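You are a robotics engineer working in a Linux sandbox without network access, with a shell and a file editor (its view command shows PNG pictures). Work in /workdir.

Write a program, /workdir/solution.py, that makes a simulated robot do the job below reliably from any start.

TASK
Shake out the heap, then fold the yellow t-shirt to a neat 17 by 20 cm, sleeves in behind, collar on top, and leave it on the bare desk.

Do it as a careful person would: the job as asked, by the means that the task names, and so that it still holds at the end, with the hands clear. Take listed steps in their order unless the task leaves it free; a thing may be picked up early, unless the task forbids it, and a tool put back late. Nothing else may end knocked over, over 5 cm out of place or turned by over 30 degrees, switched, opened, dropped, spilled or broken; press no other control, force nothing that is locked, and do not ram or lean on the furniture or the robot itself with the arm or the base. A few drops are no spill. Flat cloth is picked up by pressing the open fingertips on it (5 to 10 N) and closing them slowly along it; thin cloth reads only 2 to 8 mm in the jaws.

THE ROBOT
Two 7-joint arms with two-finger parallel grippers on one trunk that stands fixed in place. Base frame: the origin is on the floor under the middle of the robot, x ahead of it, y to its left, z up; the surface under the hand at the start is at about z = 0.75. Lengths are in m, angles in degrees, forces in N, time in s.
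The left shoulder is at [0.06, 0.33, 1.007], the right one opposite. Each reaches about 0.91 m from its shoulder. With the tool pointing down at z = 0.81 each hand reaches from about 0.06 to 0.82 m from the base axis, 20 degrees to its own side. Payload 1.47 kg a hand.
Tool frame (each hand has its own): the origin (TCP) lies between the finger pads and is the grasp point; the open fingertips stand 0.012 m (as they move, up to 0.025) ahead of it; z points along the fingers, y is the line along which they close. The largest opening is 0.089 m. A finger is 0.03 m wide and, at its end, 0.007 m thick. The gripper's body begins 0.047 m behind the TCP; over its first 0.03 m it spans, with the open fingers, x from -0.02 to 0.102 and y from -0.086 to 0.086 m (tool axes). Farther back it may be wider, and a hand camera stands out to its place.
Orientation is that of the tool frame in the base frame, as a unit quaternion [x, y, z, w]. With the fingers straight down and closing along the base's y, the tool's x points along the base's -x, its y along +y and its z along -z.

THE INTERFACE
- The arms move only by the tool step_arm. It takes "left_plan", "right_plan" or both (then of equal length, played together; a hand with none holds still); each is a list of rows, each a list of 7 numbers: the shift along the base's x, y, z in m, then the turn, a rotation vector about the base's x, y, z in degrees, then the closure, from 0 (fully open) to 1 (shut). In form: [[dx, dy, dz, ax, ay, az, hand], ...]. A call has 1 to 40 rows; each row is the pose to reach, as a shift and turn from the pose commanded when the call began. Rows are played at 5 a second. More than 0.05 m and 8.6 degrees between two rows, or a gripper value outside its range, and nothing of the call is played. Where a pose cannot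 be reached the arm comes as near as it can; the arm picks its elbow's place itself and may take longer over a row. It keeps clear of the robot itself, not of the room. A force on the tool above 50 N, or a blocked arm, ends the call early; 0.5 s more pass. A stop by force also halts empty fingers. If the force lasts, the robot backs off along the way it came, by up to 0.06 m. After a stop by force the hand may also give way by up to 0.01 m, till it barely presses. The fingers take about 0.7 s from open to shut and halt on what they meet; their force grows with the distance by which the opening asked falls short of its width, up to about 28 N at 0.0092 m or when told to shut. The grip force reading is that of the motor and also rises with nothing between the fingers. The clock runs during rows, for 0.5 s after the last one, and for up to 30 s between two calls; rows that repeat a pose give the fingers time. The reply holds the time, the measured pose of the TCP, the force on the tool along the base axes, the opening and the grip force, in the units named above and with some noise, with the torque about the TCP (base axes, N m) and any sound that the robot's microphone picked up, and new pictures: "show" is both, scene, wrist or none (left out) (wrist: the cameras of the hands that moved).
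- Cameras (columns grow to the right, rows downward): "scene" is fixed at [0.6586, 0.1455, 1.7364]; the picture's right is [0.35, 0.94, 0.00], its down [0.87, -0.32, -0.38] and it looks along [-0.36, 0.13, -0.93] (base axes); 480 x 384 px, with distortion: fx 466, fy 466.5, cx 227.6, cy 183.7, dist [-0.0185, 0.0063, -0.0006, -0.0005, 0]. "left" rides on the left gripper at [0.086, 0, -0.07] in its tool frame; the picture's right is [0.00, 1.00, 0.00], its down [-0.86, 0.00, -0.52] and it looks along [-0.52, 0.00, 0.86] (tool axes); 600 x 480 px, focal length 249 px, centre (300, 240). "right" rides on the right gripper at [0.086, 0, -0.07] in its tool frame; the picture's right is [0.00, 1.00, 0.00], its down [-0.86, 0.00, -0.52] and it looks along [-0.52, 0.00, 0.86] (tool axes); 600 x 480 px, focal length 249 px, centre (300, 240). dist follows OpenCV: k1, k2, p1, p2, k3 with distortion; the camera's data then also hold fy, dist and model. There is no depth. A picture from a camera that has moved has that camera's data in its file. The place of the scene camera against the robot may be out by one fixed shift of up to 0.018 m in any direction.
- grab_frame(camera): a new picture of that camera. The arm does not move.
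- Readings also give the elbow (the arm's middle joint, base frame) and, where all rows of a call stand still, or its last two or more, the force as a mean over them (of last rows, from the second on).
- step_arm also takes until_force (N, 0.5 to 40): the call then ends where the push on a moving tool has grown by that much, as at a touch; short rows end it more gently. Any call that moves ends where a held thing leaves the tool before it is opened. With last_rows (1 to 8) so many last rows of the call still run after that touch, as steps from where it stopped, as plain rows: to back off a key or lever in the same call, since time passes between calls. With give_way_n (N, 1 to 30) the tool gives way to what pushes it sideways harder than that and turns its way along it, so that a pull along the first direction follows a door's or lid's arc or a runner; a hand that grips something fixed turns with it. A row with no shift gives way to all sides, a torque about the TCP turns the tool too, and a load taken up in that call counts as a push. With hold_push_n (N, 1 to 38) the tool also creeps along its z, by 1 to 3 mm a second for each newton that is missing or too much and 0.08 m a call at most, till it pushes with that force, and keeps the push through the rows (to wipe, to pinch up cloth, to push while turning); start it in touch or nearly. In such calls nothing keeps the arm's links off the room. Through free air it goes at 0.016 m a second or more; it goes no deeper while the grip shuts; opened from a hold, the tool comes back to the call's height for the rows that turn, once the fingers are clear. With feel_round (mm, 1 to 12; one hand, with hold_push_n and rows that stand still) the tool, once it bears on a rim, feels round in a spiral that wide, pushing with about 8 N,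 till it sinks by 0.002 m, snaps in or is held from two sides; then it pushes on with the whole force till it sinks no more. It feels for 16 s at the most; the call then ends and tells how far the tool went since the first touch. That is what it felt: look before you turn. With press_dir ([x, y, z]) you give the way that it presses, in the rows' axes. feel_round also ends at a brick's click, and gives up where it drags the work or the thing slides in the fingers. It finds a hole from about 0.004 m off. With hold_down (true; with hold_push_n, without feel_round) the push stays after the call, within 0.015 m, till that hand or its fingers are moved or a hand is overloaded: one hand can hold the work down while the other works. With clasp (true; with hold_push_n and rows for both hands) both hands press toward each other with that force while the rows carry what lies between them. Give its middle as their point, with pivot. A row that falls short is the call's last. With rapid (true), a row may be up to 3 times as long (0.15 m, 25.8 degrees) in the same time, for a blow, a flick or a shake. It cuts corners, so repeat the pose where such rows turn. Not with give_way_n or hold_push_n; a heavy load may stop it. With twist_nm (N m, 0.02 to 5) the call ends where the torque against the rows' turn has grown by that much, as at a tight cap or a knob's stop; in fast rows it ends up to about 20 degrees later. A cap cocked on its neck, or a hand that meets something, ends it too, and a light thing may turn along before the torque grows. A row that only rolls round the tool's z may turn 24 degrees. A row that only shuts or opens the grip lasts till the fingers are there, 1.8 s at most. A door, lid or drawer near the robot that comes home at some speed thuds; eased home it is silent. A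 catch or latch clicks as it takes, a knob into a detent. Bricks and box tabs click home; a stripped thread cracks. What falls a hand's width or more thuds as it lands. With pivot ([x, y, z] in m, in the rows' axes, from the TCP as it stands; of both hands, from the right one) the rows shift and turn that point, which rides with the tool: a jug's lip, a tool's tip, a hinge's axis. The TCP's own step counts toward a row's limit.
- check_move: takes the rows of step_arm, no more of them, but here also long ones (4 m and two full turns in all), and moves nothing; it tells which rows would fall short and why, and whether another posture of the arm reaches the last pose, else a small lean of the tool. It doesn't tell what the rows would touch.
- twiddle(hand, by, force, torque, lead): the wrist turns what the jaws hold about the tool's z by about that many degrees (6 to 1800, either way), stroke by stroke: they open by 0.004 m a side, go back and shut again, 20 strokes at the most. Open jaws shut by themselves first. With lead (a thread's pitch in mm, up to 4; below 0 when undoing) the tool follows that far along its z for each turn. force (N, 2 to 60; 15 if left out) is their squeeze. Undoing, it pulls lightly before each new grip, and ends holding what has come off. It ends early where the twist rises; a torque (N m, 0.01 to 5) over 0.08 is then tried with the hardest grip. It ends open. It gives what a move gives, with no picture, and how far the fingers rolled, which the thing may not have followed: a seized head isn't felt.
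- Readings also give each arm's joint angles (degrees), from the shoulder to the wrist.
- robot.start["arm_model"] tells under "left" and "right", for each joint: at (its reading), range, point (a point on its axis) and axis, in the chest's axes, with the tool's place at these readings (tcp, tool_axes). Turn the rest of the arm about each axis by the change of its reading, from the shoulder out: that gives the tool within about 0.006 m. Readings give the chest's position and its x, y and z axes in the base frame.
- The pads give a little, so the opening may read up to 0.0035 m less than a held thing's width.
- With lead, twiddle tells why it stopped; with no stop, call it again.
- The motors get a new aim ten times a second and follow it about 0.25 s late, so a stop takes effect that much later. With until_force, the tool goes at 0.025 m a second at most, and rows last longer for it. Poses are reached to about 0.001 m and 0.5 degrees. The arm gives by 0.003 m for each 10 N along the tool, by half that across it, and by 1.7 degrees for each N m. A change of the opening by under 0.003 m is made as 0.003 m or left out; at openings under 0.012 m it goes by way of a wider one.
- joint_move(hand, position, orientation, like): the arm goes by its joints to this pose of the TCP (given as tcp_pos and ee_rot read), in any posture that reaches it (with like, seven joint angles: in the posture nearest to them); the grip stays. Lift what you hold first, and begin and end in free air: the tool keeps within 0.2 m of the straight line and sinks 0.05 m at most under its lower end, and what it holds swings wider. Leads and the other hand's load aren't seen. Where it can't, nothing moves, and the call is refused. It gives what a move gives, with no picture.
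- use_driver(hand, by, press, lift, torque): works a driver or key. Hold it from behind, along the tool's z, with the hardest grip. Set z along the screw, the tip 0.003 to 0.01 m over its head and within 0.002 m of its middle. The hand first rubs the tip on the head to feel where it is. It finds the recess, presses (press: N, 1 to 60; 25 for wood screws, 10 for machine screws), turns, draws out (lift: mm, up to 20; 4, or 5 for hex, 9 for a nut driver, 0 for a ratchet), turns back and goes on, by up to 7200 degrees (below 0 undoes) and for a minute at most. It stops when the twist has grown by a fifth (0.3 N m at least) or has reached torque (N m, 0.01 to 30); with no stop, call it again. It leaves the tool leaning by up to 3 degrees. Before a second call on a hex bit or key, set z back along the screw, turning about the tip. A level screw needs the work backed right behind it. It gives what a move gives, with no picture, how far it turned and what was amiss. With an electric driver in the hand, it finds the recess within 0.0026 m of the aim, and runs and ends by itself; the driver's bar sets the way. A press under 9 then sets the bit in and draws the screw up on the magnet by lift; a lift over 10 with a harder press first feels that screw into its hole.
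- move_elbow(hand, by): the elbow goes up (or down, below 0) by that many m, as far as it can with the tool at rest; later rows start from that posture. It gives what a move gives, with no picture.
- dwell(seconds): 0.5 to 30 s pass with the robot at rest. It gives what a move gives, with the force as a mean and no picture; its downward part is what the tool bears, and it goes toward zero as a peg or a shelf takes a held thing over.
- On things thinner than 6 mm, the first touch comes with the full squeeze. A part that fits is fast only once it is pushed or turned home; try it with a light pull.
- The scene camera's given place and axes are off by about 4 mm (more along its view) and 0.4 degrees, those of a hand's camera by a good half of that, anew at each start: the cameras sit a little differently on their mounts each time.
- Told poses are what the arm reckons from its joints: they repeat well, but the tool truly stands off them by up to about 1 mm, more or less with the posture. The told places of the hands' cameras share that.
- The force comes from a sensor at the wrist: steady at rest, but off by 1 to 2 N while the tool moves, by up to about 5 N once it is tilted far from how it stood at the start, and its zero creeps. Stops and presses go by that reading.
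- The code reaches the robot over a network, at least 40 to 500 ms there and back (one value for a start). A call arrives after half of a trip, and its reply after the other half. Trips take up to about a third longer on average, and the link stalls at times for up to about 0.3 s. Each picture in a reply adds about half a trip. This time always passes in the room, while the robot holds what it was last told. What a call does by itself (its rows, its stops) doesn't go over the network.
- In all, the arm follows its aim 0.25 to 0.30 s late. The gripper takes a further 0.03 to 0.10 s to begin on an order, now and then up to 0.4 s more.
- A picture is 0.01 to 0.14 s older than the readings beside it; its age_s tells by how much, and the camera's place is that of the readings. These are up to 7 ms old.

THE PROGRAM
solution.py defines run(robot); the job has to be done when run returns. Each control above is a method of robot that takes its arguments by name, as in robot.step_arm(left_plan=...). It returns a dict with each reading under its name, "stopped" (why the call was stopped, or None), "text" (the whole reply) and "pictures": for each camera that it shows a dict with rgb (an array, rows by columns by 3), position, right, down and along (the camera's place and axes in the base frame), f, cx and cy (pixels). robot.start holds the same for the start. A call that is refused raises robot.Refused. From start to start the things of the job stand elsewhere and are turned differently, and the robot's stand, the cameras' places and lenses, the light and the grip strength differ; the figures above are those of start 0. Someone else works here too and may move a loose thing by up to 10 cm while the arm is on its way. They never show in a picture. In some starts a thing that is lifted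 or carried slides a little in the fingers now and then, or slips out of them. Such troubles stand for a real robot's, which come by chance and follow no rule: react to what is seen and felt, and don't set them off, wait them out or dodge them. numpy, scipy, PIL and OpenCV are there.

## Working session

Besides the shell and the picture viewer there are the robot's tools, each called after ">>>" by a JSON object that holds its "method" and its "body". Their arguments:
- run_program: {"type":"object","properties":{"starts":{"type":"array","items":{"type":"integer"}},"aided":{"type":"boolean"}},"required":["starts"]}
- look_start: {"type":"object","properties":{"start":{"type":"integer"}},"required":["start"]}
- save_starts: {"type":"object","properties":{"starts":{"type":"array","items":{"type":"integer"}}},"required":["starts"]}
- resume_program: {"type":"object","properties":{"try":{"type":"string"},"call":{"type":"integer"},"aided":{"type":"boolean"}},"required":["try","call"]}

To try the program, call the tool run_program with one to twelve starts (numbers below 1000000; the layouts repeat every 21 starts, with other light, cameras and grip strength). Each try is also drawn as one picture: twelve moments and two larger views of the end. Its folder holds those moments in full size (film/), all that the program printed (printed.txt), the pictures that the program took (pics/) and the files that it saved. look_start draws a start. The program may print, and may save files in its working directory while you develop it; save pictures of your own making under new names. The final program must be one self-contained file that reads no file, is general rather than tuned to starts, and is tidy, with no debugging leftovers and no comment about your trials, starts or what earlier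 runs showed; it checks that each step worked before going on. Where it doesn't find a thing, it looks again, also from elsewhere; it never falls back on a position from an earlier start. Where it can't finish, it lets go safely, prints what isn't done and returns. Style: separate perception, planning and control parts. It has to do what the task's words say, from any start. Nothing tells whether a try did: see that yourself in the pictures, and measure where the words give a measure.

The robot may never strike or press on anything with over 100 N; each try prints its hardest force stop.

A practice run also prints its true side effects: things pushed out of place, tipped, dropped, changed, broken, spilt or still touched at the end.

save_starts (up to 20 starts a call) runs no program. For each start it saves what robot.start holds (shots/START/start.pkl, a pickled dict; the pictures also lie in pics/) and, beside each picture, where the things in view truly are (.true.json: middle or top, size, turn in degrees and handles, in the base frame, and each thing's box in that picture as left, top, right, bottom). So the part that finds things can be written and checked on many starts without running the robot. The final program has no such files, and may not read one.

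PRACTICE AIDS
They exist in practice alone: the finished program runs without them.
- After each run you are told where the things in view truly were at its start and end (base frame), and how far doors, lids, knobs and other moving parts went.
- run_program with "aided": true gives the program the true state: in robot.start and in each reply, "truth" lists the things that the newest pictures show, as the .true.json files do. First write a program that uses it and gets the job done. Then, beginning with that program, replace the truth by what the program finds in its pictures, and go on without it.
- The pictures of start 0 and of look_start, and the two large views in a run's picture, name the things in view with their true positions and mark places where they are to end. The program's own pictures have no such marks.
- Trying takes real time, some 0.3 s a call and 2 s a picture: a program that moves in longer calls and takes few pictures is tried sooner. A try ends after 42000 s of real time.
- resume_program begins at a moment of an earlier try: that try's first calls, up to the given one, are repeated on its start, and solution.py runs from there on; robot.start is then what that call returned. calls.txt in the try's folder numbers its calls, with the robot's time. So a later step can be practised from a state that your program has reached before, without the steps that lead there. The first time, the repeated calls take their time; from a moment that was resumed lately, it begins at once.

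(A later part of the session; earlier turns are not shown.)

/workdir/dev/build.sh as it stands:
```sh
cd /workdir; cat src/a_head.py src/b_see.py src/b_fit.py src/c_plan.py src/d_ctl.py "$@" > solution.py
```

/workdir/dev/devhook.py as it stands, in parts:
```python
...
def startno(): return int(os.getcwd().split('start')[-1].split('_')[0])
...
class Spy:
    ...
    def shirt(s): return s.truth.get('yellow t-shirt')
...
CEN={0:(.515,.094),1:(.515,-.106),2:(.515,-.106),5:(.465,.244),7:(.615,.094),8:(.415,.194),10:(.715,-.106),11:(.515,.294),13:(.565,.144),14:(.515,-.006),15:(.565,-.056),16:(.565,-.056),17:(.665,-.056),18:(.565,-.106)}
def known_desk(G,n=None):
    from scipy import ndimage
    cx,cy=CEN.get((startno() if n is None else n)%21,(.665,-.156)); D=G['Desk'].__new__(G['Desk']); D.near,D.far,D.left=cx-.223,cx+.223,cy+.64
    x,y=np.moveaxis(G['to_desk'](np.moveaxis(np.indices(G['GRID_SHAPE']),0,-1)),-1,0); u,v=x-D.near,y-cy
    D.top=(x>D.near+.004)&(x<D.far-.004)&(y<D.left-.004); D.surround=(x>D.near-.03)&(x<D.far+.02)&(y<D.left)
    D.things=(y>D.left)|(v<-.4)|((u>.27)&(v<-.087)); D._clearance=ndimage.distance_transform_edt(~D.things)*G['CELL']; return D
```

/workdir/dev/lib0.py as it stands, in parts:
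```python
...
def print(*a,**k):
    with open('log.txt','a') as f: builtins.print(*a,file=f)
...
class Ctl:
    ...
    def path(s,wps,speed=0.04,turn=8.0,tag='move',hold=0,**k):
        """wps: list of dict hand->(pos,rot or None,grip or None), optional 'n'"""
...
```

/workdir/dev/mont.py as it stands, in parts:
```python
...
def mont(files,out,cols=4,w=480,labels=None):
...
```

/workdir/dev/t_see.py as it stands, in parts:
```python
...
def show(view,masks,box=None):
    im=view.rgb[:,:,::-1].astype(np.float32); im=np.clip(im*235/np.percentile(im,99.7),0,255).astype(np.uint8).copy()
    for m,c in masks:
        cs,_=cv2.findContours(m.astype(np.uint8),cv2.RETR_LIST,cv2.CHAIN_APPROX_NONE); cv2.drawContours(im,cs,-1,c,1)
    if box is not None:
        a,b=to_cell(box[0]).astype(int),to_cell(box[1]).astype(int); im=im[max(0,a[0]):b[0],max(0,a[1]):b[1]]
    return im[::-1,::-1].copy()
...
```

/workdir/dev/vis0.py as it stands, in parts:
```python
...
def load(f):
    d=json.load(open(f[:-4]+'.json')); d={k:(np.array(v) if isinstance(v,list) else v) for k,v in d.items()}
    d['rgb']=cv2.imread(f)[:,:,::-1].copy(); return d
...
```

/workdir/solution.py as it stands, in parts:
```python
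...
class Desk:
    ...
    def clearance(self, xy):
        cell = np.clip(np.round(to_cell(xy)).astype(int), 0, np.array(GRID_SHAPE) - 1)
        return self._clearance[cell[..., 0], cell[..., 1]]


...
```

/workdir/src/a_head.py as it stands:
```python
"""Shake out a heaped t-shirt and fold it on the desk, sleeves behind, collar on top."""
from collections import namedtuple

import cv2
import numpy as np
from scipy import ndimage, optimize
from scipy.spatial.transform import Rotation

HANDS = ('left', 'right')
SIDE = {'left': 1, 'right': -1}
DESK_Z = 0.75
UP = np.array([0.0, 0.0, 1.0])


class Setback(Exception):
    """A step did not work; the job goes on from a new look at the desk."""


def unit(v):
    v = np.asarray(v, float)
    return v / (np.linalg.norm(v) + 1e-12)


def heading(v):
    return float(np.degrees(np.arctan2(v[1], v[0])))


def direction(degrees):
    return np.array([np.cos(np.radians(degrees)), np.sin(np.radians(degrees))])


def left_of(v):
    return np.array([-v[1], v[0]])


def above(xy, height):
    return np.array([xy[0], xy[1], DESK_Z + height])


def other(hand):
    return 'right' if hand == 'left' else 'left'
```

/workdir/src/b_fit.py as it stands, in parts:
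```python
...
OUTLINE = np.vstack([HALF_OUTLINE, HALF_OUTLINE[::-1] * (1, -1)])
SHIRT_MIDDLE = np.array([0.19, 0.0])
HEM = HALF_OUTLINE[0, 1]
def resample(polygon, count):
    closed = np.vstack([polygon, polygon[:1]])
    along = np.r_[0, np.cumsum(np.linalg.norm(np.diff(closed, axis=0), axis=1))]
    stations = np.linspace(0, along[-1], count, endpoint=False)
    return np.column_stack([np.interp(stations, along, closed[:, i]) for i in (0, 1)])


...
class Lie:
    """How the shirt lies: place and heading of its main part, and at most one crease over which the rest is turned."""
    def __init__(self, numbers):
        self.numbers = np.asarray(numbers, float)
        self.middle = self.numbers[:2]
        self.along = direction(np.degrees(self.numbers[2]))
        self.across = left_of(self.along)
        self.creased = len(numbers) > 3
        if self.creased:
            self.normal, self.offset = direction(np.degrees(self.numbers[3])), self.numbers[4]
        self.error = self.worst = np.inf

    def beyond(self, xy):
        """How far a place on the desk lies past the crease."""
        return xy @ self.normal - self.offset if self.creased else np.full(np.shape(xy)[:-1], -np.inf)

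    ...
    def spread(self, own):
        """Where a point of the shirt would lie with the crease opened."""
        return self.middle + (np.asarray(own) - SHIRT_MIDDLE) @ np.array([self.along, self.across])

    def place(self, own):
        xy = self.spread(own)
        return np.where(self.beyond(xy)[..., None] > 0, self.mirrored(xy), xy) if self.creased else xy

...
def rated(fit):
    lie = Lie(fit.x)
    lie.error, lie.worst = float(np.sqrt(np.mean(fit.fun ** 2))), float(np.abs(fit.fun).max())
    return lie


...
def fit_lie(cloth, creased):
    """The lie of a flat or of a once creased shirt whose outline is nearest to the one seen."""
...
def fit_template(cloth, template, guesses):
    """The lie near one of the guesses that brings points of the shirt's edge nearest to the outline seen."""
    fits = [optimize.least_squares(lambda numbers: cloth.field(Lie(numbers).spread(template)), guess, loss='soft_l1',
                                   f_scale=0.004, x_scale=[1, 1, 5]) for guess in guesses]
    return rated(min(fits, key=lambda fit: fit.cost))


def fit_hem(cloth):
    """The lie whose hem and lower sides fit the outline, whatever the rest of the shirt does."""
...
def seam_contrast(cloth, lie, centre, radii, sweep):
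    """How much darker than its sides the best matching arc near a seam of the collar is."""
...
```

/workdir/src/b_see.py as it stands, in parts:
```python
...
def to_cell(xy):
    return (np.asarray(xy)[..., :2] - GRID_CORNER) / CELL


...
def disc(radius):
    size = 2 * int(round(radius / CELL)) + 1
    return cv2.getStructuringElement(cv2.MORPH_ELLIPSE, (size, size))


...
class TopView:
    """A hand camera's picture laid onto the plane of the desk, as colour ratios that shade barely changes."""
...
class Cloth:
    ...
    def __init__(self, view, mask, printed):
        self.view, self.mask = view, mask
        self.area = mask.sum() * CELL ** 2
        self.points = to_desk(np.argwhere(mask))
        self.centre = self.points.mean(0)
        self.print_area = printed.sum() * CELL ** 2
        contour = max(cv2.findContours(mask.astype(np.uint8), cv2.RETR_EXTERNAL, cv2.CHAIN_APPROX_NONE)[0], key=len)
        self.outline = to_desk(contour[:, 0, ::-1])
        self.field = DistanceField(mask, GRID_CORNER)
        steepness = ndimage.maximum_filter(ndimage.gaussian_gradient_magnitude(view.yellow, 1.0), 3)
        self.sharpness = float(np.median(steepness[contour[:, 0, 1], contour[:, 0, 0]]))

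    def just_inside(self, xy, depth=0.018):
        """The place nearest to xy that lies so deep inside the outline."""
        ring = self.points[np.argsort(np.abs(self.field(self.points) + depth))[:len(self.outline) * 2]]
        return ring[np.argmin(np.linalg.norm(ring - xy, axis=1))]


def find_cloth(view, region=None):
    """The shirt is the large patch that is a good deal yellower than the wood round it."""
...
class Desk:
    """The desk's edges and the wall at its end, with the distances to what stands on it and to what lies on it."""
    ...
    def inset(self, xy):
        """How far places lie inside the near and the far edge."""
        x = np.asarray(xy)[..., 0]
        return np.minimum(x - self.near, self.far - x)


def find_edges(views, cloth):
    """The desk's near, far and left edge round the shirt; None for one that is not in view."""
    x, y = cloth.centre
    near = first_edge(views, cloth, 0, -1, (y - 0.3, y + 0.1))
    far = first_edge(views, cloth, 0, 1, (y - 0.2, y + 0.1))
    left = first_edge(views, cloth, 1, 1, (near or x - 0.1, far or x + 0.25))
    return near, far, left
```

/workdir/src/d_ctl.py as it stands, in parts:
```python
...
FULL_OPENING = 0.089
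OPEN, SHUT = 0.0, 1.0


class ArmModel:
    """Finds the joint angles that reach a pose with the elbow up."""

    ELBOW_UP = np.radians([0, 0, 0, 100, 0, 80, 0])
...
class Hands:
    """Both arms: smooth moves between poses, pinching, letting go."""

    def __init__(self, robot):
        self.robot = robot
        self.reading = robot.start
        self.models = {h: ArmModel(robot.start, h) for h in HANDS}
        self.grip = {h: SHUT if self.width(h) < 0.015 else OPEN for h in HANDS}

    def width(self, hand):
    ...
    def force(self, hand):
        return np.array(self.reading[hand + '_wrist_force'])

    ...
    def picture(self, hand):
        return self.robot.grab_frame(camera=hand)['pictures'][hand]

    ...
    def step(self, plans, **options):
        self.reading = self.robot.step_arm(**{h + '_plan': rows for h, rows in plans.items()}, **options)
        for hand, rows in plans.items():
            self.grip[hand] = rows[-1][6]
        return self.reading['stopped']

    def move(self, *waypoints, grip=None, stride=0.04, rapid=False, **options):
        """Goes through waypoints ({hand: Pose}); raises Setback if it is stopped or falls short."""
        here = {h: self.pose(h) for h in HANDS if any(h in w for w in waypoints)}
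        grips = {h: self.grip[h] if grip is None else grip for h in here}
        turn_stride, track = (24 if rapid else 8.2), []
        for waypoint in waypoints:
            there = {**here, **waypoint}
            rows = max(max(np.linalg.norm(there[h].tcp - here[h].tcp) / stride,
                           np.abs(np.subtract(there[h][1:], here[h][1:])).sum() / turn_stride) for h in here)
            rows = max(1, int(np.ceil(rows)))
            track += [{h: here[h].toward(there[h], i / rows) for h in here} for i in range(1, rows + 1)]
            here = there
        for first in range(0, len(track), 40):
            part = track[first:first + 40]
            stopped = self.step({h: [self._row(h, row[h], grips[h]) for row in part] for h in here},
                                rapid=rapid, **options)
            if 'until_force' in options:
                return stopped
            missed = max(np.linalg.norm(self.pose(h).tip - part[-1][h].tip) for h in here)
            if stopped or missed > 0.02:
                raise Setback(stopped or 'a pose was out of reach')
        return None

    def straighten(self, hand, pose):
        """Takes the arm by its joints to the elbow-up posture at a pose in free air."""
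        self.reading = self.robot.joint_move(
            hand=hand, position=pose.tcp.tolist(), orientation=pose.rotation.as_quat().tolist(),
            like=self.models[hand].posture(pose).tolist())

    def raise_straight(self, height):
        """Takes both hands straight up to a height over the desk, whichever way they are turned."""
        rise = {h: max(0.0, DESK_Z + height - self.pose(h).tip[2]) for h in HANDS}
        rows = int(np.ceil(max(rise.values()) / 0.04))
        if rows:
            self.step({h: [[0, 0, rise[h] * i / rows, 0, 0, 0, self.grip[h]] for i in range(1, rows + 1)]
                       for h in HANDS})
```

```bash
cd /workdir; cat > dev/t_desk.py <<'E'
import sys,glob,pickle,time; sys.path.insert(0,'dev')
from t_fit import *
from devhook import CEN
if __name__=='__main__':
    ims=[];L=[]
    for d in sorted(glob.glob('runs/010*')):
        n=int(d.split('start')[1]); V=[TopView(pickle.load(open(d+'/look01_state.pkl','rb'))[0])]; cx,cy=CEN.get(n%21,(.665,-.156)); c=find_cloth(V[0]); D=Desk(V,c,cx-.223,cx+.223,cy+.64)
        ims.append(show(V[0],[(D.bareness.field<0,(0,0,255)),(D.clearance.field<0,(0,255,0))],((cx-.25,cy-.3),(cx+.25,cy+.66)))); L.append(f'{n%21}')
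    mont(ims,'dev/m1.png',4,380,L)
E
python3 dev/t_desk.py
```

```text
(no output)
```

View /workdir/dev/m1.png

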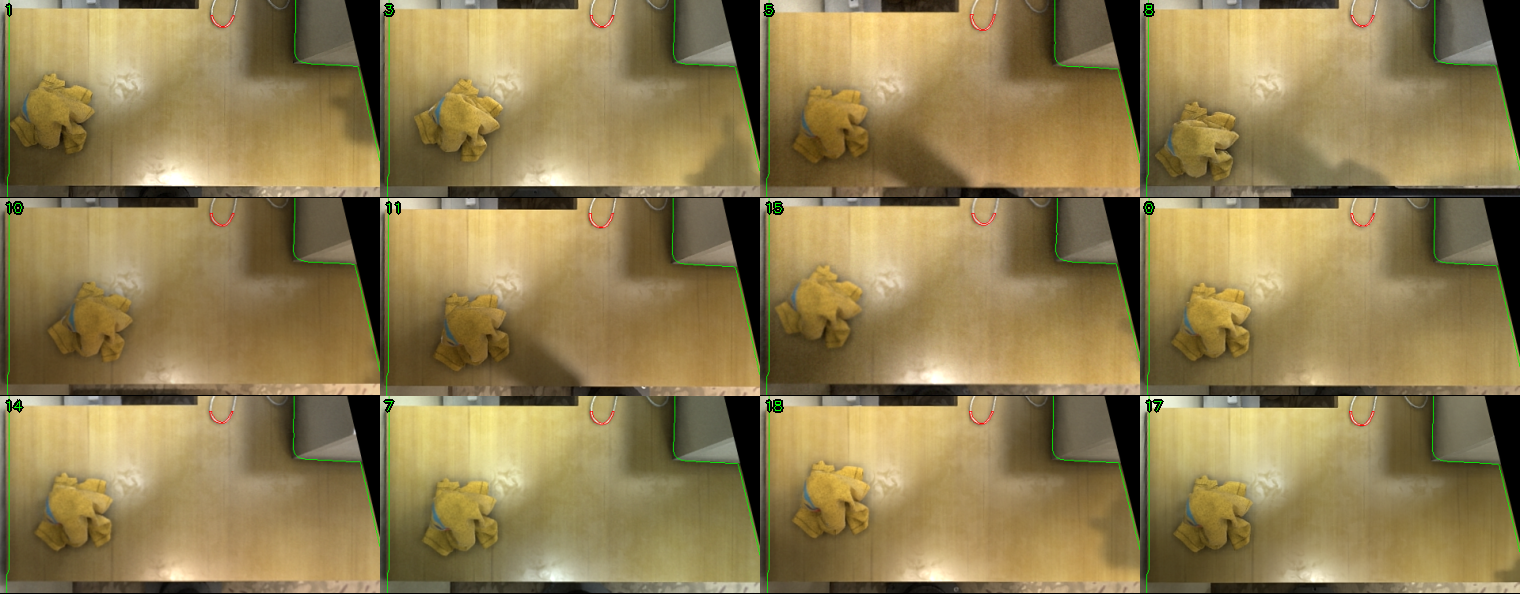

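```bash
cd /workdir; python3 - <<'E'
f=open('src/b_fit.py').read()
f=f.replace('''        self.error = self.worst = np.inf

''','''        self.error = np.inf

    @classmethod
    def with_hem_at(cls, xy, degrees):
        """A flat lie from the middle of its hem and the heading of its collar."""
        return cls([*(xy + SHIRT_MIDDLE[0] * direction(degrees)), np.radians(degrees)])

''').replace('''    lie.error, lie.worst = float(np.sqrt(np.mean(fit.fun ** 2))), float(np.abs(fit.fun).max())
''','''    lie.error = float(np.sqrt(np.mean(fit.fun ** 2)))
''')
f+='''

def front_up(cloth, lie):
    """Whether the main part lies front up, told by the deep neckline of the front; None if no neckline shows."""
    turned = bool(lie.beyond(lie.spread((0.345, 0))) > 0)
    deep = seam_contrast(cloth, lie, 0.378, (0.065, 0.056), 55)
    if deep > 0.025:
        return not turned
    if deep < 0.01 and seam_contrast(cloth, lie, 0.378, (0.026, 0.06), 35) > 0.03:
        return turned
    return None


def outermost(cloth, lie, side, band):
    """(along, across) of the outline's point that lies farthest to one side within a band along the shirt."""
    own = lie.own(cloth.outline) * (1, side)
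    own = own[(own[:, 0] > band[0]) & (own[:, 0] < band[1])]
    if not len(own):
        raise Setback('the shirt does not lie as expected')
    return own[own[:, 1].argmax()]


def topmost(cloth, lie, across):
    """How far the cloth reaches toward the collar on a line along the shirt."""
    own = lie.own(cloth.outline)
    return own[np.abs(own[:, 1] - across) < 0.008, 0].max(initial=0)


def follow(before, lie, side, cloth):
    """The lie after one side was worked on, from the part of the outline that was left alone."""
    own = lie.own(resample(before.outline, 160))
    guesses = [lie.numbers, lie.numbers + (*(cloth.centre - before.centre), 0)]
    return fit_template(cloth, own[side * own[:, 1] < 0.04], guesses)


def centred(cloth, lie):
    """The lie on the middle line of a shirt whose sides are folded in."""
    for _ in range(2):
        own = lie.own(cloth.points)
        stations = np.linspace(own[:, 0].min() + 0.04, own[:, 0].max() - 0.06, 14)
        middles = [(cut.min() + cut.max()) / 2 for cut in (own[np.abs(own[:, 0] - s) < 0.005, 1] for s in stations)]
        slope, offset = np.polyfit(stations, middles, 1)
        hem = np.percentile(own[np.abs(own[:, 1] - offset) < 0.05, 0], 0.5)
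        lie = Lie.with_hem_at(lie.spread((hem, offset + slope * hem)), heading(lie.along + slope * lie.across))
    return lie


class Sheet:
    """What a look at the shirt tells before the folding begins."""

    def __init__(self, cloth):
        self.cloth, self.lie, self.hem, self.front_up = cloth, None, None, None
        if cloth.area < 0.05:
            return
        lie = min((fit_lie(cloth, creased) for creased in (False, True)), key=lambda fit: fit.error)
        hem = fit_hem(cloth)
        self.front_up = front_up(cloth, lie)
        if lie.error < (0.0085 if self.front_up is None else 0.015):
            self.lie = lie
        if hem.error < 0.0045:
            self.hem = hem

    def hem_front_up(self):
        """Whether the part at the free hem lies front up."""
        if self.lie is None or self.front_up is None:
            return self.cloth.print_area > 0.0002
        return self.front_up != bool(self.lie.beyond(self.lie.spread((0.02, 0))) > 0)

    def lies_open(self):
        sleeves = min(outermost(self.cloth, self.hem, side, (0, 0.4))[1] for side in (-1, 1))
        return self.cloth.area > 0.103 and sleeves > 0.205 and topmost(self.cloth, self.hem, 0) > 0.335


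class Package:
    """The measures of the folded shirt."""

    def __init__(self, cloth, lie):
        _, sizes, angle = cv2.minAreaRect(cloth.outline.astype(np.float32))
        self.length, self.width = sizes if abs(direction(angle) @ lie.along) > 0.707 else sizes[::-1]
        self.fullness = cloth.area / (self.length * self.width)
        self.front_up = cloth.print_area > 0.0005
'''
open('src/b_fit.py','w').write(f)
E
cat > src/c_plan.py <<'E'


# ---------------------------------------------------------------- planning

FINGER = 0.024          # fingertips ahead of the TCP while the jaws are half shut
SHOULDER = {hand: np.array([0.06, 0.33 * SIDE[hand], 1.007]) for hand in HANDS}
UPPER_ARM, FOREARM, WRIST_OFFSET, TOOL_LENGTH = 0.298, 0.351, 0.076, 0.247
HAND_HULL = np.array([(x, y, z) for xs, half, z in (((-0.015, 0.015), 0.03, FINGER), ((-0.02, 0.102), 0.086, -0.047),
                                                    ((-0.05, 0.05), 0.05, -0.14), ((-0.06, 0.06), 0.06, -0.25))
                      for x in xs for y in (-half, 0, half)])
THINGS_HEIGHT = 0.18    # what stands on the desk is taken to be this tall

SLEEVE_HOLD = np.array([0.29, 0.17])
HEM_HOLD = np.array([0.012, 0.125])
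SIDE_HINGE = 0.091      # from the shirt's middle line to its side folds
CROSS_HINGE = 0.196     # from the hem to the last fold
HOOK = 0.016            # cloth that a pinch takes up
COLLAR_HOLD = 0.065


class Pose(namedtuple('Pose', 'tip yaw tilt roll', defaults=[0.0])):
    """Fingertip place; the hand's camera faces yaw, its fingers lean that way by tilt and to the left by roll."""

    @property
    def rotation(self):
        return Rotation.from_euler('xyz', [180 + self.roll, -self.tilt, self.yaw], degrees=True)

    @property
    def tcp(self):
        return self.tip - self.rotation.apply([0, 0, FINGER])

    @property
    def height(self):
        return self.tip[2] - DESK_Z

    def shifted(self, by):
        return self._replace(tip=self.tip + by)

    def toward(self, goal, share):
        return Pose(*(a + (b - a) * share for a, b in zip(self, goal)))


def outward(hand, tip):
    return heading(tip[:2] - SHOULDER[hand][:2])


class Reach:
    """Chooses poses that leave an arm neither stretched nor cramped, with its elbow clear of the wall."""

    def __init__(self, wall):
        self.wall = wall

    def ease(self, hand, tip, yaw, tilts):
        """How far the arm is from the nearest of these limits, for each of several tilts."""
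        lean = np.radians(np.atleast_1d(tilts))[:, None]
        fingers = np.sin(lean) * np.r_[direction(yaw), 0] - np.cos(lean) * UP
        wrist = tip - (FINGER + TOOL_LENGTH) * fingers - SHOULDER[hand]
        aside = wrist - (wrist * fingers).sum(1, keepdims=True) * fingers
        wrist -= WRIST_OFFSET * aside / np.maximum(np.linalg.norm(aside, axis=1, keepdims=True), WRIST_OFFSET)
        length, level = np.linalg.norm(wrist, axis=1), np.hypot(wrist[:, 0], wrist[:, 1]) + 1e-6
        bend = np.arccos(np.clip((UPPER_ARM ** 2 + length ** 2 - FOREARM ** 2) / (2 * UPPER_ARM * length), -1, 1))
        elbow = SHOULDER[hand][1] + UPPER_ARM * np.cos(np.arctan2(wrist[:, 2], level) + bend) * wrist[:, 1] / level
        return np.min([UPPER_ARM + FOREARM - length, length - 0.21, level - 0.1, self.wall - 0.1 - elbow], axis=0)

    def pose(self, hand, tip, yaw=None, tilt=0, least=-25):
        """The pose at a fingertip place whose lean is nearest to tilt."""
        yaw = outward(hand, tip) if yaw is None else yaw
        tilts = np.arange(least, min(85, 50 + 150 * max(0, tip[2] - DESK_Z)) + 1, 2.5)
        strain = np.maximum(0, 0.035 - self.ease(hand, tip, yaw, tilts))
        return Pose(np.asarray(tip, float), yaw, tilts[np.argmin(strain + 2e-4 * np.abs(tilts - tilt))])

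    def both(self, tips):
        """Poses for two hands side by side, turned so little toward each other that their cameras stay apart."""
        yaws = {hand: outward(hand, tip) for hand, tip in tips.items()}
        room = 30 + 500 * max(0, np.linalg.norm(tips['left'] - tips['right']) - 0.22)
        excess = max(0, yaws['right'] - yaws['left'] - room)
        spare = {hand: np.clip(0.86 - np.linalg.norm((tip - SHOULDER[hand])[:2]), 0.01, 0.3) ** 2
                 for hand, tip in tips.items()}
        return {hand: self.pose(hand, tip, yaws[hand] + SIDE[hand] * excess * spare[hand] / sum(spare.values()))
                for hand, tip in tips.items()}

    def pair(self, lie, along, height, span):
        """Both hands on a line across a lie whose collar is toward the robot."""
        return self.both({hand: above(lie.spread((along, -SIDE[hand] * span / 2)), height) for hand in HANDS})


def on_corner(pose):
    """Moves a leaning pose so that the lower corner of the fingers is what comes down on its place."""
    lean, half_width = np.radians(pose.tilt), 0.013 * np.clip(pose.tilt / 15, -1, 1)
    return pose.shifted(np.r_[half_width * np.cos(lean) * direction(pose.yaw), half_width * np.sin(lean)])


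def arc(start, end, landing):
    """Fingertip places that turn an edge of the cloth over, keeping it just short of taut."""
    length = np.linalg.norm(end - start[:2])
    return [above(start[:2] + (end - start[:2]) * (1 - np.cos(np.pi * s)) / 2,
                  (start[2] - DESK_Z) * (1 - s) + landing * s + 0.45 * length * np.sin(np.pi * s))
            for s in np.linspace(0, 1, 9)[1:]]


def jutting_corners(cloth):
    """Pinch places just inside the corners that jut out of the cloth, with the share of cloth round each."""
    kernel = disc(0.045).astype(np.float32)
    share = cv2.filter2D(cloth.mask.astype(np.float32), -1, kernel / kernel.sum())
    shares = share[tuple(np.round(to_cell(cloth.outline)).astype(int).T)]
    corners = []
    for i in np.argsort(shares):
        if all(np.linalg.norm(cloth.outline[i] - tip) > 0.05 for tip, _ in corners) and len(corners) < 8:
            corners.append((cloth.outline[i], shares[i]))
    return [(inside_of(cloth, tip), share) for tip, share in corners]


def inside_of(cloth, tip, depth=0.02):
    near = cloth.points[np.linalg.norm(cloth.points - tip, axis=1) < 0.04]
    return tip + depth * unit(near.mean(0) - tip)


def side_for(hand, is_front_up):
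    """The side of a lie that a hand has to hold if the shirt is to be laid down on its front."""
    return SIDE[hand] if is_front_up else -SIDE[hand]


class Planner(Reach):
    """Places and tracks for each step that suit the arms and keep clear of what is on the desk."""

    def __init__(self, desk):
        super().__init__(desk.left)
        self.desk = desk
        self.lanes = np.arange(desk.left - 0.8, desk.left - 0.25, 0.02)
        self.trail_middle = {hand: self._trail_middle(hand) for hand in HANDS}
        self.sheet_end = self._sheet_end()
        self.spot = self._spot()
        end = max(desk.near + 0.08 + 0.2 * abs(self.spot.along[1]), 0.32)
        hem = self.spot.spread((0, 0))
        self.sleeves_end = Lie.with_hem_at(hem + self.spot.along * (end - hem[0]) / self.spot.along[0],
                                           heading(self.spot.along))

    def margin(self, *waypoints):
        """The least that the hands have to spare in reach and in room; below zero the poses will not do."""
        least = np.inf
        for hand, pose in (item for waypoint in waypoints for item in waypoint.items()):
            hull = pose.tip + pose.rotation.apply(HAND_HULL - (0, 0, FINGER))
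            room = np.where(hull[:, 2] < DESK_Z + THINGS_HEIGHT, self.desk.clearance(hull), self.wall - hull[:, 1])
            least = min(least, self.ease(hand, pose.tip, pose.yaw, pose.tilt)[0] - 0.02, room.min() - 0.02)
        return least

    def _worth(self, waypoints, cloth):
        return min(self.margin(*waypoints), self.desk.clearance(np.array(cloth)).min() - 0.02)

    def _middle_best(self, choices, worth):
        """Of the choices that are about as good as the best, the middle one."""
        values = np.array([min(worth(choice), 0.015) for choice in choices])
        good = np.flatnonzero(values > values.max() - 0.002)
        return choices[good[len(good) // 2]]

    def park(self, hand):
        y = min(0.6, self.wall - 0.19) if hand == 'left' else -0.36
        return Pose(np.array([0.35, y, DESK_Z + 0.33]), 0, 10)

    def look(self, hand, xy, height):
        """Puts the hand's camera over a place, with the fingers outside the picture of it."""
        yaw = 0 if hand == 'left' else outward(hand, xy)
        x, y = xy - 0.3 * height * direction(yaw)
        return self.pose(hand, above((max(0.26, x), min(y, self.wall - 0.16)), height), yaw, 20)

    def touching(self, hand, xy, yaw=None, tilt=0, least=-25):
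        return {hand: on_corner(self.pose(hand, above(xy, 0.002), yaw, tilt, least))}

    def touching_both(self, places):
        poses = self.both({hand: above(xy, 0.002) for hand, xy in places.items()})
        return {hand: on_corner(pose) for hand, pose in poses.items()}

    def first_hold(self, choices, tried):
        """The best of (hand, place, cost) for picking the shirt up by one corner."""
        def cost(choice):
            hand, xy, own_cost = choice
            return (own_cost + 15 * max(0, 0.01 - self.margin(self.touching(hand, xy)))
                    + 15 * max(0, 0.012 - self.desk.inset(xy)) + 0.05 * (hand == 'right')
                    + 0.2 * sum(np.linalg.norm(xy - place) < 0.03 for place in tried))
        return min(choices, key=cost)[:2]

    def trail(self, hand, middle=None):
        """Lowers the hanging shirt along the desk, its free end toward the other hand."""
        middle = self.trail_middle[hand] if middle is None else middle
        return [{hand: self.pose(hand, above(middle + (0, SIDE[hand] * aside), height))}
                for aside, height in ((-0.17, 0.50), (-0.13, 0.42), (0.17, 0.12), (0.25, 0.06))]

    def _trail_middle(self, hand):
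        def worth(middle):
            free_end = [self.touching(other(hand), middle + (ahead, -0.13 * SIDE[hand])) for ahead in (-0.06, 0.06)]
            return self._worth(self.trail(hand, middle) + free_end,
                               [middle + (ahead, aside) for ahead in (-0.09, 0.09) for aside in (-0.22, 0, 0.22)])
        return self._middle_best([np.array([self.desk.near + 0.16, y]) for y in self.lanes], worth)

    def laying(self, end, length, span):
        """Lays a hanging sheet down while both hands come toward the robot, to the hem line of the lie end."""
        return [self.pair(end, -back, height, span) for back, height in
                ((length + 0.03, length + 0.04), (length - 0.02, length - 0.05), (0.06, 0.04), (0, 0.012))]

    def _sheet_end(self):
        def worth(end):
            far_sleeve = [self.touching(hand, end.spread((-0.21, -0.08 * SIDE[hand]))) for hand in HANDS]
            return self._worth(self.laying(end, 0.26, 0.44) + far_sleeve,
                               [end.spread((-back, side * aside)) for side in (-1, 1)
                                for back, aside in ((0.1, 0.2), (0.24, 0.13))])
        return self._middle_best([Lie.with_hem_at((self.desk.near + 0.065, y), 180) for y in self.lanes], worth)

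    def drawing_out(self, spot):
        """Lays the shirt down by its hem while both hands go away from the robot."""
        return [self.pair(spot, along, height, 2 * HEM_HOLD[1] + 0.005)
                for along, height in ((0.192, 0.19), (0.072, 0.05), (HEM_HOLD[0], 0.012))]

    def tipping(self, hem, length):
        """Lifts the hem past the upright, so that a flap of the collar falls open, and stands it up again."""
        crease = min(length, 0.27)
        aside = np.clip(hem.own(self.spot.spread((crease, 0)))[1], -0.08, 0.08)
        lane = Lie.with_hem_at(hem.spread((0, aside)), heading(hem.along))
        stations = [(-0.14, 0.21), (0, 0.26)] + 3 * [(0.09, 0.235)] + [(0, 0.265)]
        return [self.pair(lane, crease + past, height, 2 * HEM_HOLD[1] + 0.005) for past, height in stations]

    def _spot(self):
        """Where the open shirt is to lie: within reach for all folds, its collar as little over the edge as can be."""
        def worth(spot):
            hem = spot.spread(np.linspace((0, -HEM), (0, HEM), 15))
            room = min(self.desk.clearance(spot.spread(OUTLINE)).min() - 0.02, self.desk.bareness(hem).min() - 0.005)
            if room < -0.02:
                return 5 * room
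            folds = [self.side_fold(spot, side, *edge)[0] for side in (-1, 1)
                     for edge in (((0.02, 0.138), (0.02, 0.025)), ((0.25, 0.215), (0.25, -0.02)))]
            spare = min(room, self.margin(self.drawing_out(spot)[-1]), *folds)
            overhang = max(0, 0.005 - self.desk.inset(spot.spread(OUTLINE)).min())
            return min(spare, 0.01) + 0.05 * min(spare, 0.04) - 0.25 * overhang - 0.03 * abs(spot.along[1])

        def spot_at(numbers):
            return Lie.with_hem_at(numbers[:2], 180 + 300 * numbers[2])
        first = max(((self.desk.near + 0.37, y, 0) for y in self.lanes), key=lambda n: worth(spot_at(n)))
        simplex = first + np.vstack([np.zeros(3), np.diag([-0.03, 0.03, -0.03])])
        return spot_at(optimize.minimize(lambda n: -worth(spot_at(n)), first, method='Nelder-Mead',
                                         options={'initial_simplex': simplex, 'maxfev': 60}).x)

    def side_fold(self, lie, side, start, end):
        """(margin, hand, yaw) for carrying an edge across the shirt, the jaws closing along the way they go."""
        places = [lie.spread(np.multiply(own, (1, side))) for own in (start, end)]
        square, choices = heading(-lie.along), []
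        for hand, skew in ((hand, skew) for skew in (0, 15, 30) for hand in HANDS):
            yaw = square + np.clip(outward(hand, places[0]) - square, -skew, skew)
            choices.append((self.margin(*(self.touching(hand, xy, yaw) for xy in places)), hand, yaw))
            if choices[-1][0] > 0.012:
                break
        return max(choices)

    def carry(self, hand, tips, yaw, tilt, least=-25):
        return [{hand: self.pose(hand, tip, yaw, tilt, least)} for tip in tips]

    def cross_fold(self, lie, tops):
        """(pinch poses, track) that turn the collar end onto the hem, after drawing the shirt within easy reach.

        The hands lean away from each other with their jaws along the shirt; tops tells how far the cloth reaches."""
        def plan(draw):
            poses, tracks = {}, []
            for hand in HANDS:
                across, yaw = -SIDE[hand] * COLLAR_HOLD, heading(-lie.along) - 90 * SIDE[hand]
                poses.update(self.touching(hand, lie.spread((tops[hand] - 0.01, across)), yaw, 35, 32.5))
                start = poses[hand].tip + np.r_[draw * lie.along, 0.006 + min(0.025, draw)]
                end = start[:2] - lie.along * (2 * (tops[hand] - CROSS_HINGE) - 0.01 - HOOK)
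                tips = [poses[hand].tip + 0.012 * UP, start, *arc(start, end, 0.035)]
                tracks.append(self.carry(hand, tips, yaw, poses[hand].tilt, 32.5))
            return poses, [{**left, **right} for left, right in zip(*tracks)]

        def worth(draw):
            corners = lie.spread([(draw + along, across) for along in (0, 0.21) for across in (-0.09, 0, 0.09)])
            track = plan(draw)[1]
            return min(self.margin(track[1], track[-1]), self.desk.inset(corners).min() - 0.015,
                       self.desk.bareness(corners).min() - 0.02, 0.012) - 0.01 * draw
        return plan(max(np.arange(0.02, 0.22, 0.01), key=worth))
E
cat > src/e_job.py <<'E'


class Handler:
    """What the hands do with cloth: look, pinch, shake, stretch, turn over, slide, let go."""

    def __init__(self, hands, plan):
        self.hands, self.plan = hands, plan

    def travel(self, goals, grip=None, clear=()):
        """Takes free hands to their goals over everything that is on the desk, and parks the hands in clear."""
        goals = {**{hand: self.plan.park(hand) for hand in clear}, **goals}
        lift, approach = {}, dict(goals)
        for hand, goal in goals.items():
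            here = self.hands.pose(hand)
            if np.linalg.norm((here.tip - goal.tip)[:2]) < 0.03:
                continue
            room = self.plan.desk.clearance(np.linspace(here.tip, goal.tip, 12))
            height = 0.09 if room.min() > min(0.13, room[0], room[-1]) - 0.01 else THINGS_HEIGHT + 0.02
            for pose, stage in ((here, lift), (goal, approach)):
                if pose.height < height - 0.02:
                    stage[hand] = self.plan.pose(hand, above(pose.tip, height), pose.yaw, pose.tilt)
        self.hands.move(*([lift] if lift else []), approach, goals, grip=grip, stride=0.048)

    def view(self, hand, xy, height, clear=(), thickness=0.003):
        pose = self.plan.look(hand, xy, height)
        self.travel({hand: pose}, OPEN, clear)
        for arm in (hand, *clear):
            self.hands.keep_upright(arm)
        return find_cloth(TopView(self.hands.picture(hand), thickness), self.plan.desk.surround)

    def look(self, xy, height=0.4, thickness=0.003):
        """The whole shirt as seen from over it; it is sought along the desk if it is not near xy."""
        desk = self.plan.desk
        elsewhere = [np.array([(desk.near + desk.far) / 2, desk.left - back]) for back in (0.5, 0.2, 0.8)]
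        for _ in range(5):
            cloth = self.view('left', xy, height, ['right'], thickness)
            if cloth is not None and (cloth.whole or np.linalg.norm(cloth.centre - xy) < 0.04 < height - 0.35):
                return cloth
            if cloth is None and not elsewhere:
                break
            xy, height = elsewhere.pop(0) if cloth is None else cloth.centre, 0.42
        raise Lost('the shirt is not to be seen on the desk')

    def check_hold(self, hands):
        if not all(self.hands.holds(hand) for hand in hands):
            raise Setback('a hand holds no cloth')

    def pinch(self, poses, opening=0.035, clear=()):
        """Presses the open fingertips on the cloth, closes them along it and shuts them as they rise."""
        wide, narrow = closure(opening), closure(0.013)
        self.travel({hand: pose.shifted(0.025 * UP) for hand, pose in poses.items()}, wide, clear)
        for hand, pose in poses.items():
            if not self.hands.move({hand: pose.shifted(-0.01 * UP)}, until_force=3, stride=0.014):
                raise Setback('the fingers felt no desk')
        self.hands.step({hand: [[0] * 6 + [grip] for grip in ((wide + narrow) / 2, narrow)] for hand in poses},
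                        hold_push_n=7)
        self.hands.step({hand: [[0, 0, rise, 0, 0, 0, SHUT] for rise in (0.004, 0.005)] for hand in poses})
        self.check_hold(poses)

    def rise(self, hands, by, shift=(0, 0)):
        poses = {hand: self.hands.pose(hand) for hand in hands}
        return {hand: self.plan.pose(hand, p.tip + (*shift, by), p.yaw, p.tilt) for hand, p in poses.items()}

    def let_go(self, hands, opening=0.03, sweep=(0, 0)):
        self.hands.move({hand: self.hands.pose(hand) for hand in hands}, grip=closure(opening))
        self.hands.move(self.rise(hands, 0.005, sweep), self.rise(hands, 0.07, sweep), stride=0.03)

    def shake(self, hands, ahead=0.0):
        jerk, rest = [ahead, 0, -0.1, 0, 0, 0, SHUT], [0] * 6 + [SHUT]
        self.hands.step({hand: [jerk, rest, jerk] + 4 * [rest] for hand in hands}, rapid=True)
        self.check_hold(hands)

    def stretch(self, lie, along, height, span, limit):
        """Moves the hands apart till the cloth between them pulls; gives their distance."""
        poses = self.plan.pair(lie, along, height, span + 0.04)

        def pull_at(distance, rows):
            tips = self.plan.pair(lie, along, height, distance)
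            self.hands.move(*rows * [{hand: poses[hand]._replace(tip=tips[hand].tip) for hand in HANDS}])
            self.check_hold(HANDS)
            return (self.hands.force('left') - self.hands.force('right'))[:2] @ lie.across / 2
        slack = pull_at(span, 3)
        while span < limit:
            span += 0.012
            if pull_at(span, 2) - slack > 0.9:
                break
        return span

    def lay(self, track):
        self.hands.move(*3 * track[:1])
        self.hands.move(*track[1:], stride=0.045)
        self.let_go(HANDS)

    def turn_over(self, poses, track, opening, sweep, clear=()):
        """Pinches an edge, carries it along a track and strokes it on a little while letting go."""
        self.pinch(poses, opening, clear)
        self.hands.move(*track, stride=0.03)
        self.check_hold(poses)
        hand = next(iter(poses))
        self.let_go(poses, 0.022, sweep * unit((track[-1][hand].tip - track[-3][hand].tip)[:2]))

    def slide(self, xy, shift):
        """Moves the whole shirt along the desk under the left hand's fingertips."""
        pose = self.plan.touching('left', xy + shift)['left'].shifted((*-shift, 0))
        self.travel({'left': pose.shifted(0.035 * UP)}, closure(0.03))
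        self.hands.move({'left': pose.shifted(-0.01 * UP)}, until_force=1.5, stride=0.014)
        self.hands.move({'left': self.hands.pose('left').shifted((*shift, 0))}, stride=0.015,
                        hold_push_n=3, press_dir=[0, 0, -1])
        self.hands.move(self.rise(['left'], 0.08))

    def put_down(self):
        """Frees the hands; cloth that hangs in them is first taken over the desk and lowered."""
        holding = [hand for hand in HANDS if self.hands.holds(hand)]
        poses = [self.hands.pose(hand) for hand in holding]
        if any(pose.height > 0.06 or self.plan.desk.inset(pose.tip) < 0 for pose in poses):
            middle = self.plan.sheet_end.spread((-0.12, 0))
            apart = np.linalg.norm(poses[0].tip - poses[-1].tip) / 2
            for height in (max(0.3, poses[0].height), 0.1):
                tips = {hand: above(middle + (0, SIDE[hand] * apart), height) for hand in holding}
                goals = self.plan.both(tips) if len(tips) > 1 else {
                    holding[0]: self.plan.pose(holding[0], tips[holding[0]]),
                    other(holding[0]): self.plan.park(other(holding[0]))}
                with contextlib.suppress(*self.hands.troubles):
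                    self.hands.move(goals)
        self.hands.step({hand: [[0] * 6 + [min(self.hands.grip[hand], closure(0.04))]] for hand in HANDS})
        self.hands.raise_straight(0.2)


# ---------------------------------------------------------------- the job

WIDTH, LENGTH, TOLERANCE = 0.17, 0.20, 0.02
MOST_STEPS, MOST_FOLDINGS = 30, 3

Flap = namedtuple('Flap', 'band folded opening')
SLEEVE = Flap(band=(0.235, 0.26), folded=0.12, opening=0.03)
HEM_CORNER = Flap(band=(0.012, 0.03), folded=0.098, opening=0.03)
HEM_END, HEM_SHIFT = 0.026, 0.0
FLAP_ORDER = (HEM_CORNER, SLEEVE, HEM_CORNER)


def survey(hands):
    """Looks along the desk with the left hand's camera till the shirt and the desk's edges are found."""
    hands.raise_straight(0.36)
    y = min(hands.pose('left').tip[1], 0.4) - 0.04
    hands.straighten('right', Pose(np.array([0.35, -0.36, 1.1]), 0, 10))
    hands.straighten('left', Pose(np.array([0.42, y, 1.2]), 0, 20))
    views = [TopView(hands.picture('left'))]
    cloth, reach = find_cloth(views[0]), Reach(y + 0.15)
    for x, aside in ((0.42, -0.2), (0.55, -0.1), (0.3, -0.1), (0.42, -0.4)):
        if cloth is None:
            hands.move({'left': reach.pose('left', above((x, y + aside), 0.45), 0, 20)})
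            views.append(TopView(hands.picture('left')))
            cloth = find_cloth(views[-1])
    if cloth is None:
        raise Lost('the shirt is not to be seen')
    reach = Reach(max(reach.wall, cloth.centre[1] + 0.1))
    for count, shift in enumerate(((-0.07, -0.5), (-0.07, -0.2), (-0.17, -0.1), (0.05, -0.1))):
        x, y = cloth.centre + shift
        hands.move({'left': reach.pose('left', above((max(0.26, x), y), 0.45), 0, 20)}, stride=0.048)
        views.append(TopView(hands.picture('left')))
        edges = find_edges(views, cloth) if count else [None]
        if None not in edges:
            return Desk(views, cloth, *edges), cloth
    raise Lost("the desk's edges are not to be seen")


class Job:
    """Looks at the shirt and takes the step that its state calls for, till it is folded."""

    def __init__(self, robot):
        self.hands = Hands(robot)
        desk, cloth = survey(self.hands)
        self.plan = Planner(desk)
        self.handler = Handler(self.hands, self.plan)
        self.place = cloth.centre
        self.tried, self.steps, self.foldings = [], [], 0

    def run(self):
        """Gives what is amiss at the end, or None."""
        fault = 'the shirt is not spread out'
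        while fault and len(self.steps) < MOST_STEPS and self.foldings < MOST_FOLDINGS:
            try:
                self.steps.append(None)
                step, *arguments = self.choose(Sheet(self.handler.look(self.place)))
                self.steps[-1] = step
                fault = step(*arguments)
            except self.hands.troubles as trouble:
                print('Setback:', trouble)
                fault = 'the shirt is not folded'
                self.handler.put_down()
        return fault

    def choose(self, sheet):
        """The next step and its arguments; no way of spreading the shirt is tried more than twice running."""
        cloth, lie, hem = sheet.cloth, sheet.lie, sheet.hem
        self.place = cloth.centre
        since = self.steps[len(self.steps) - self.steps[::-1].index(self.shake_out):] \
            if self.shake_out in self.steps else None
        if since is not None and hem and hem.along @ self.plan.spot.along > 0.8 and not sheet.hem_front_up():
            if sheet.lies_open():
                return self.fold, cloth, hem
            if since.count(self.draw_out) < 2:
                return self.draw_out, cloth, hem
        if lie is not None:
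            sleeves = {side: cloth.just_inside(lie.place(SLEEVE_HOLD * (1, side))) for side in (-1, 1)}
            leftward = unit(sleeves[1] - sleeves[-1])[1]
            is_front_up = leftward > 0 if sheet.front_up is None else sheet.front_up
            holds = {hand: sleeves[side_for(hand, is_front_up)] for hand in HANDS}
            if (since is not None and since.count(self.lay_by_sleeves) < 2
                    and unit(holds['left'] - holds['right'])[1] > 0.3
                    and self.plan.margin(self.plan.touching_both(holds)) > -0.01):
                return self.lay_by_sleeves, holds
        choices = [(hand, xy, share) for hand in HANDS for xy, share in jutting_corners(cloth)]
        if sheet.lie is not None and sheet.front_up is not None:
            choices += [(hand, cloth.just_inside(lie.place((0.262, 0.21 * side_for(hand, sheet.front_up)))), -0.2)
                        for hand in HANDS]
        elif hem and sheet.hem_front_up():
            choices += [(hand, hem.spread((0.016, 0.13 * side_for(hand, True))), -0.2) for hand in HANDS]
        return self.shake_out, *self.plan.first_hold(choices, self.tried)

    def shake_out(self, hand, xy):
        """Lifts and shakes the shirt by a corner, gives its far end to the other hand and lays it down stretched."""
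        plan, handler, end = self.plan, self.handler, self.plan.sheet_end
        self.tried = self.tried[-2:] + [xy]
        handler.pinch(plan.touching(hand, xy), clear=[other(hand)])
        self.hands.move(handler.rise([hand], 0.3, (0, -0.04 * SIDE[hand])))
        for turns_left in (3, 2, 1, 0):
            middle, free = plan.trail_middle[hand], other(hand)
            self.hands.move({hand: plan.pose(hand, above(middle + (0, 0.05 * SIDE[hand]), 0.56), tilt=20),
                             free: plan.park(free)})
            handler.shake([hand])
            self.hands.move(*plan.trail(hand), stride=0.045)
            self.place = middle
            cloth = handler.view(free, middle - (0, 0.13 * SIDE[hand]), 0.33)
            handler.check_hold([hand])
            if cloth is None:
                raise Setback("the shirt's free end is not to be seen")
            held = self.hands.pose(hand).tip[:2]
            far_end = inside_of(cloth, cloth.outline[np.argmax(np.linalg.norm(cloth.outline - held, axis=1))])
            handler.pinch(plan.touching(free, far_end))
            span = max(0.2, np.linalg.norm(far_end - held) - 0.04)
            self.hands.move(handler.rise([free], 0.06), plan.pair(end, -0.12, 0.2, span))
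            span = handler.stretch(end, -0.12, 0.42, span, 0.46)
            if span > 0.385 or not turns_left:
                break
            self.hands.move({hand: self.hands.pose(hand)}, grip=OPEN)
            hand = free
        handler.shake(HANDS, 0.04)
        handler.lay(plan.laying(end, 0.26, span))
        self.place = end.spread((-0.12, 0))
        return 'the shirt is not spread out'

    def lay_by_sleeves(self, holds):
        """Shakes the shirt by both sleeves and lays it on its front, the hem away from the robot."""
        plan, handler, end = self.plan, self.handler, self.plan.sleeves_end
        handler.pinch(plan.touching_both(holds))
        self.hands.move(plan.both({hand: above(xy, 0.2) for hand, xy in holds.items()}))
        span = min(np.linalg.norm(holds['left'] - holds['right']), 2 * SLEEVE_HOLD[1]) - 0.04
        span = handler.stretch(end, -0.1, 0.48, max(0.22, span), 2 * SLEEVE_HOLD[1] + 0.04)
        handler.shake(HANDS, 0.04)
        handler.lay(plan.laying(end, SLEEVE_HOLD[0], span))
        self.place = end.spread((-0.13, 0))
        return 'the shirt is not spread out'

    def draw_out(self, cloth, hem):
        """Opens the collar and the sleeves by lifting the hem, and draws the shirt out flat."""
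        plan, handler = self.plan, self.handler
        handler.pinch(plan.touching_both({hand: hem.spread(HEM_HOLD * (1, -SIDE[hand])) for hand in HANDS}), 0.03)
        self.hands.move(handler.rise(HANDS, 0.08, 0.02 * hem.along), *plan.tipping(hem, topmost(cloth, hem, 0)))
        handler.check_hold(HANDS)
        self.hands.move(*plan.drawing_out(plan.spot))
        handler.let_go(HANDS)
        self.place = plan.spot.middle
        return 'the shirt is not folded'

    def fold(self, cloth, lie):
        self.foldings += 1
        for flap in FLAP_ORDER:
            for side in (-1, 1):
                cloth, lie = self.fold_flap(cloth, lie, flap, side)
        cloth, lie = self.fold_across(cloth, centred(cloth, lie))
        return self.fault_of(cloth, lie)

    def fold_flap(self, cloth, lie, flap, side):
        """Turns a sleeve or a corner of the hem in over the back, till it stays there."""
        for _ in range(3):
            along, across = outermost(cloth, lie, side, flap.band)
            if across < flap.folded:
                return cloth, lie
            start = (along, across - 0.008)
            end = (along, 2 * SIDE_HINGE + HOOK - across) if flap is SLEEVE else (along + HEM_SHIFT, HEM_END)
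            _, hand, yaw = self.plan.side_fold(lie, side, start, end)
            start, end = (lie.spread(np.multiply(own, (1, side))) for own in (start, end))
            poses = self.plan.touching(hand, start, yaw)
            pose = poses[hand]
            track = self.plan.carry(hand, arc(pose.tip + 0.006 * UP, pose.tip[:2] + end - start, pose.height + 0.016),
                                    yaw, pose.tilt)
            try:
                self.handler.turn_over(poses, track, flap.opening, 0.015, [other(hand)])
            except Setback as trouble:
                print('Setback:', trouble)
                self.handler.let_go([hand])
            before, cloth = cloth, self.handler.look(lie.middle, 0.32)
            lie = follow(before, lie, side, cloth)
        if outermost(cloth, lie, side, flap.band)[1] > flap.folded:
            raise Setback('a side of the shirt does not stay folded')
        return cloth, lie

    def fold_across(self, cloth, lie):
        """Turns the collar half over onto the hem half, with both hands."""
        def tops():
            return {hand: topmost(cloth, lie, -SIDE[hand] * COLLAR_HOLD) for hand in HANDS}
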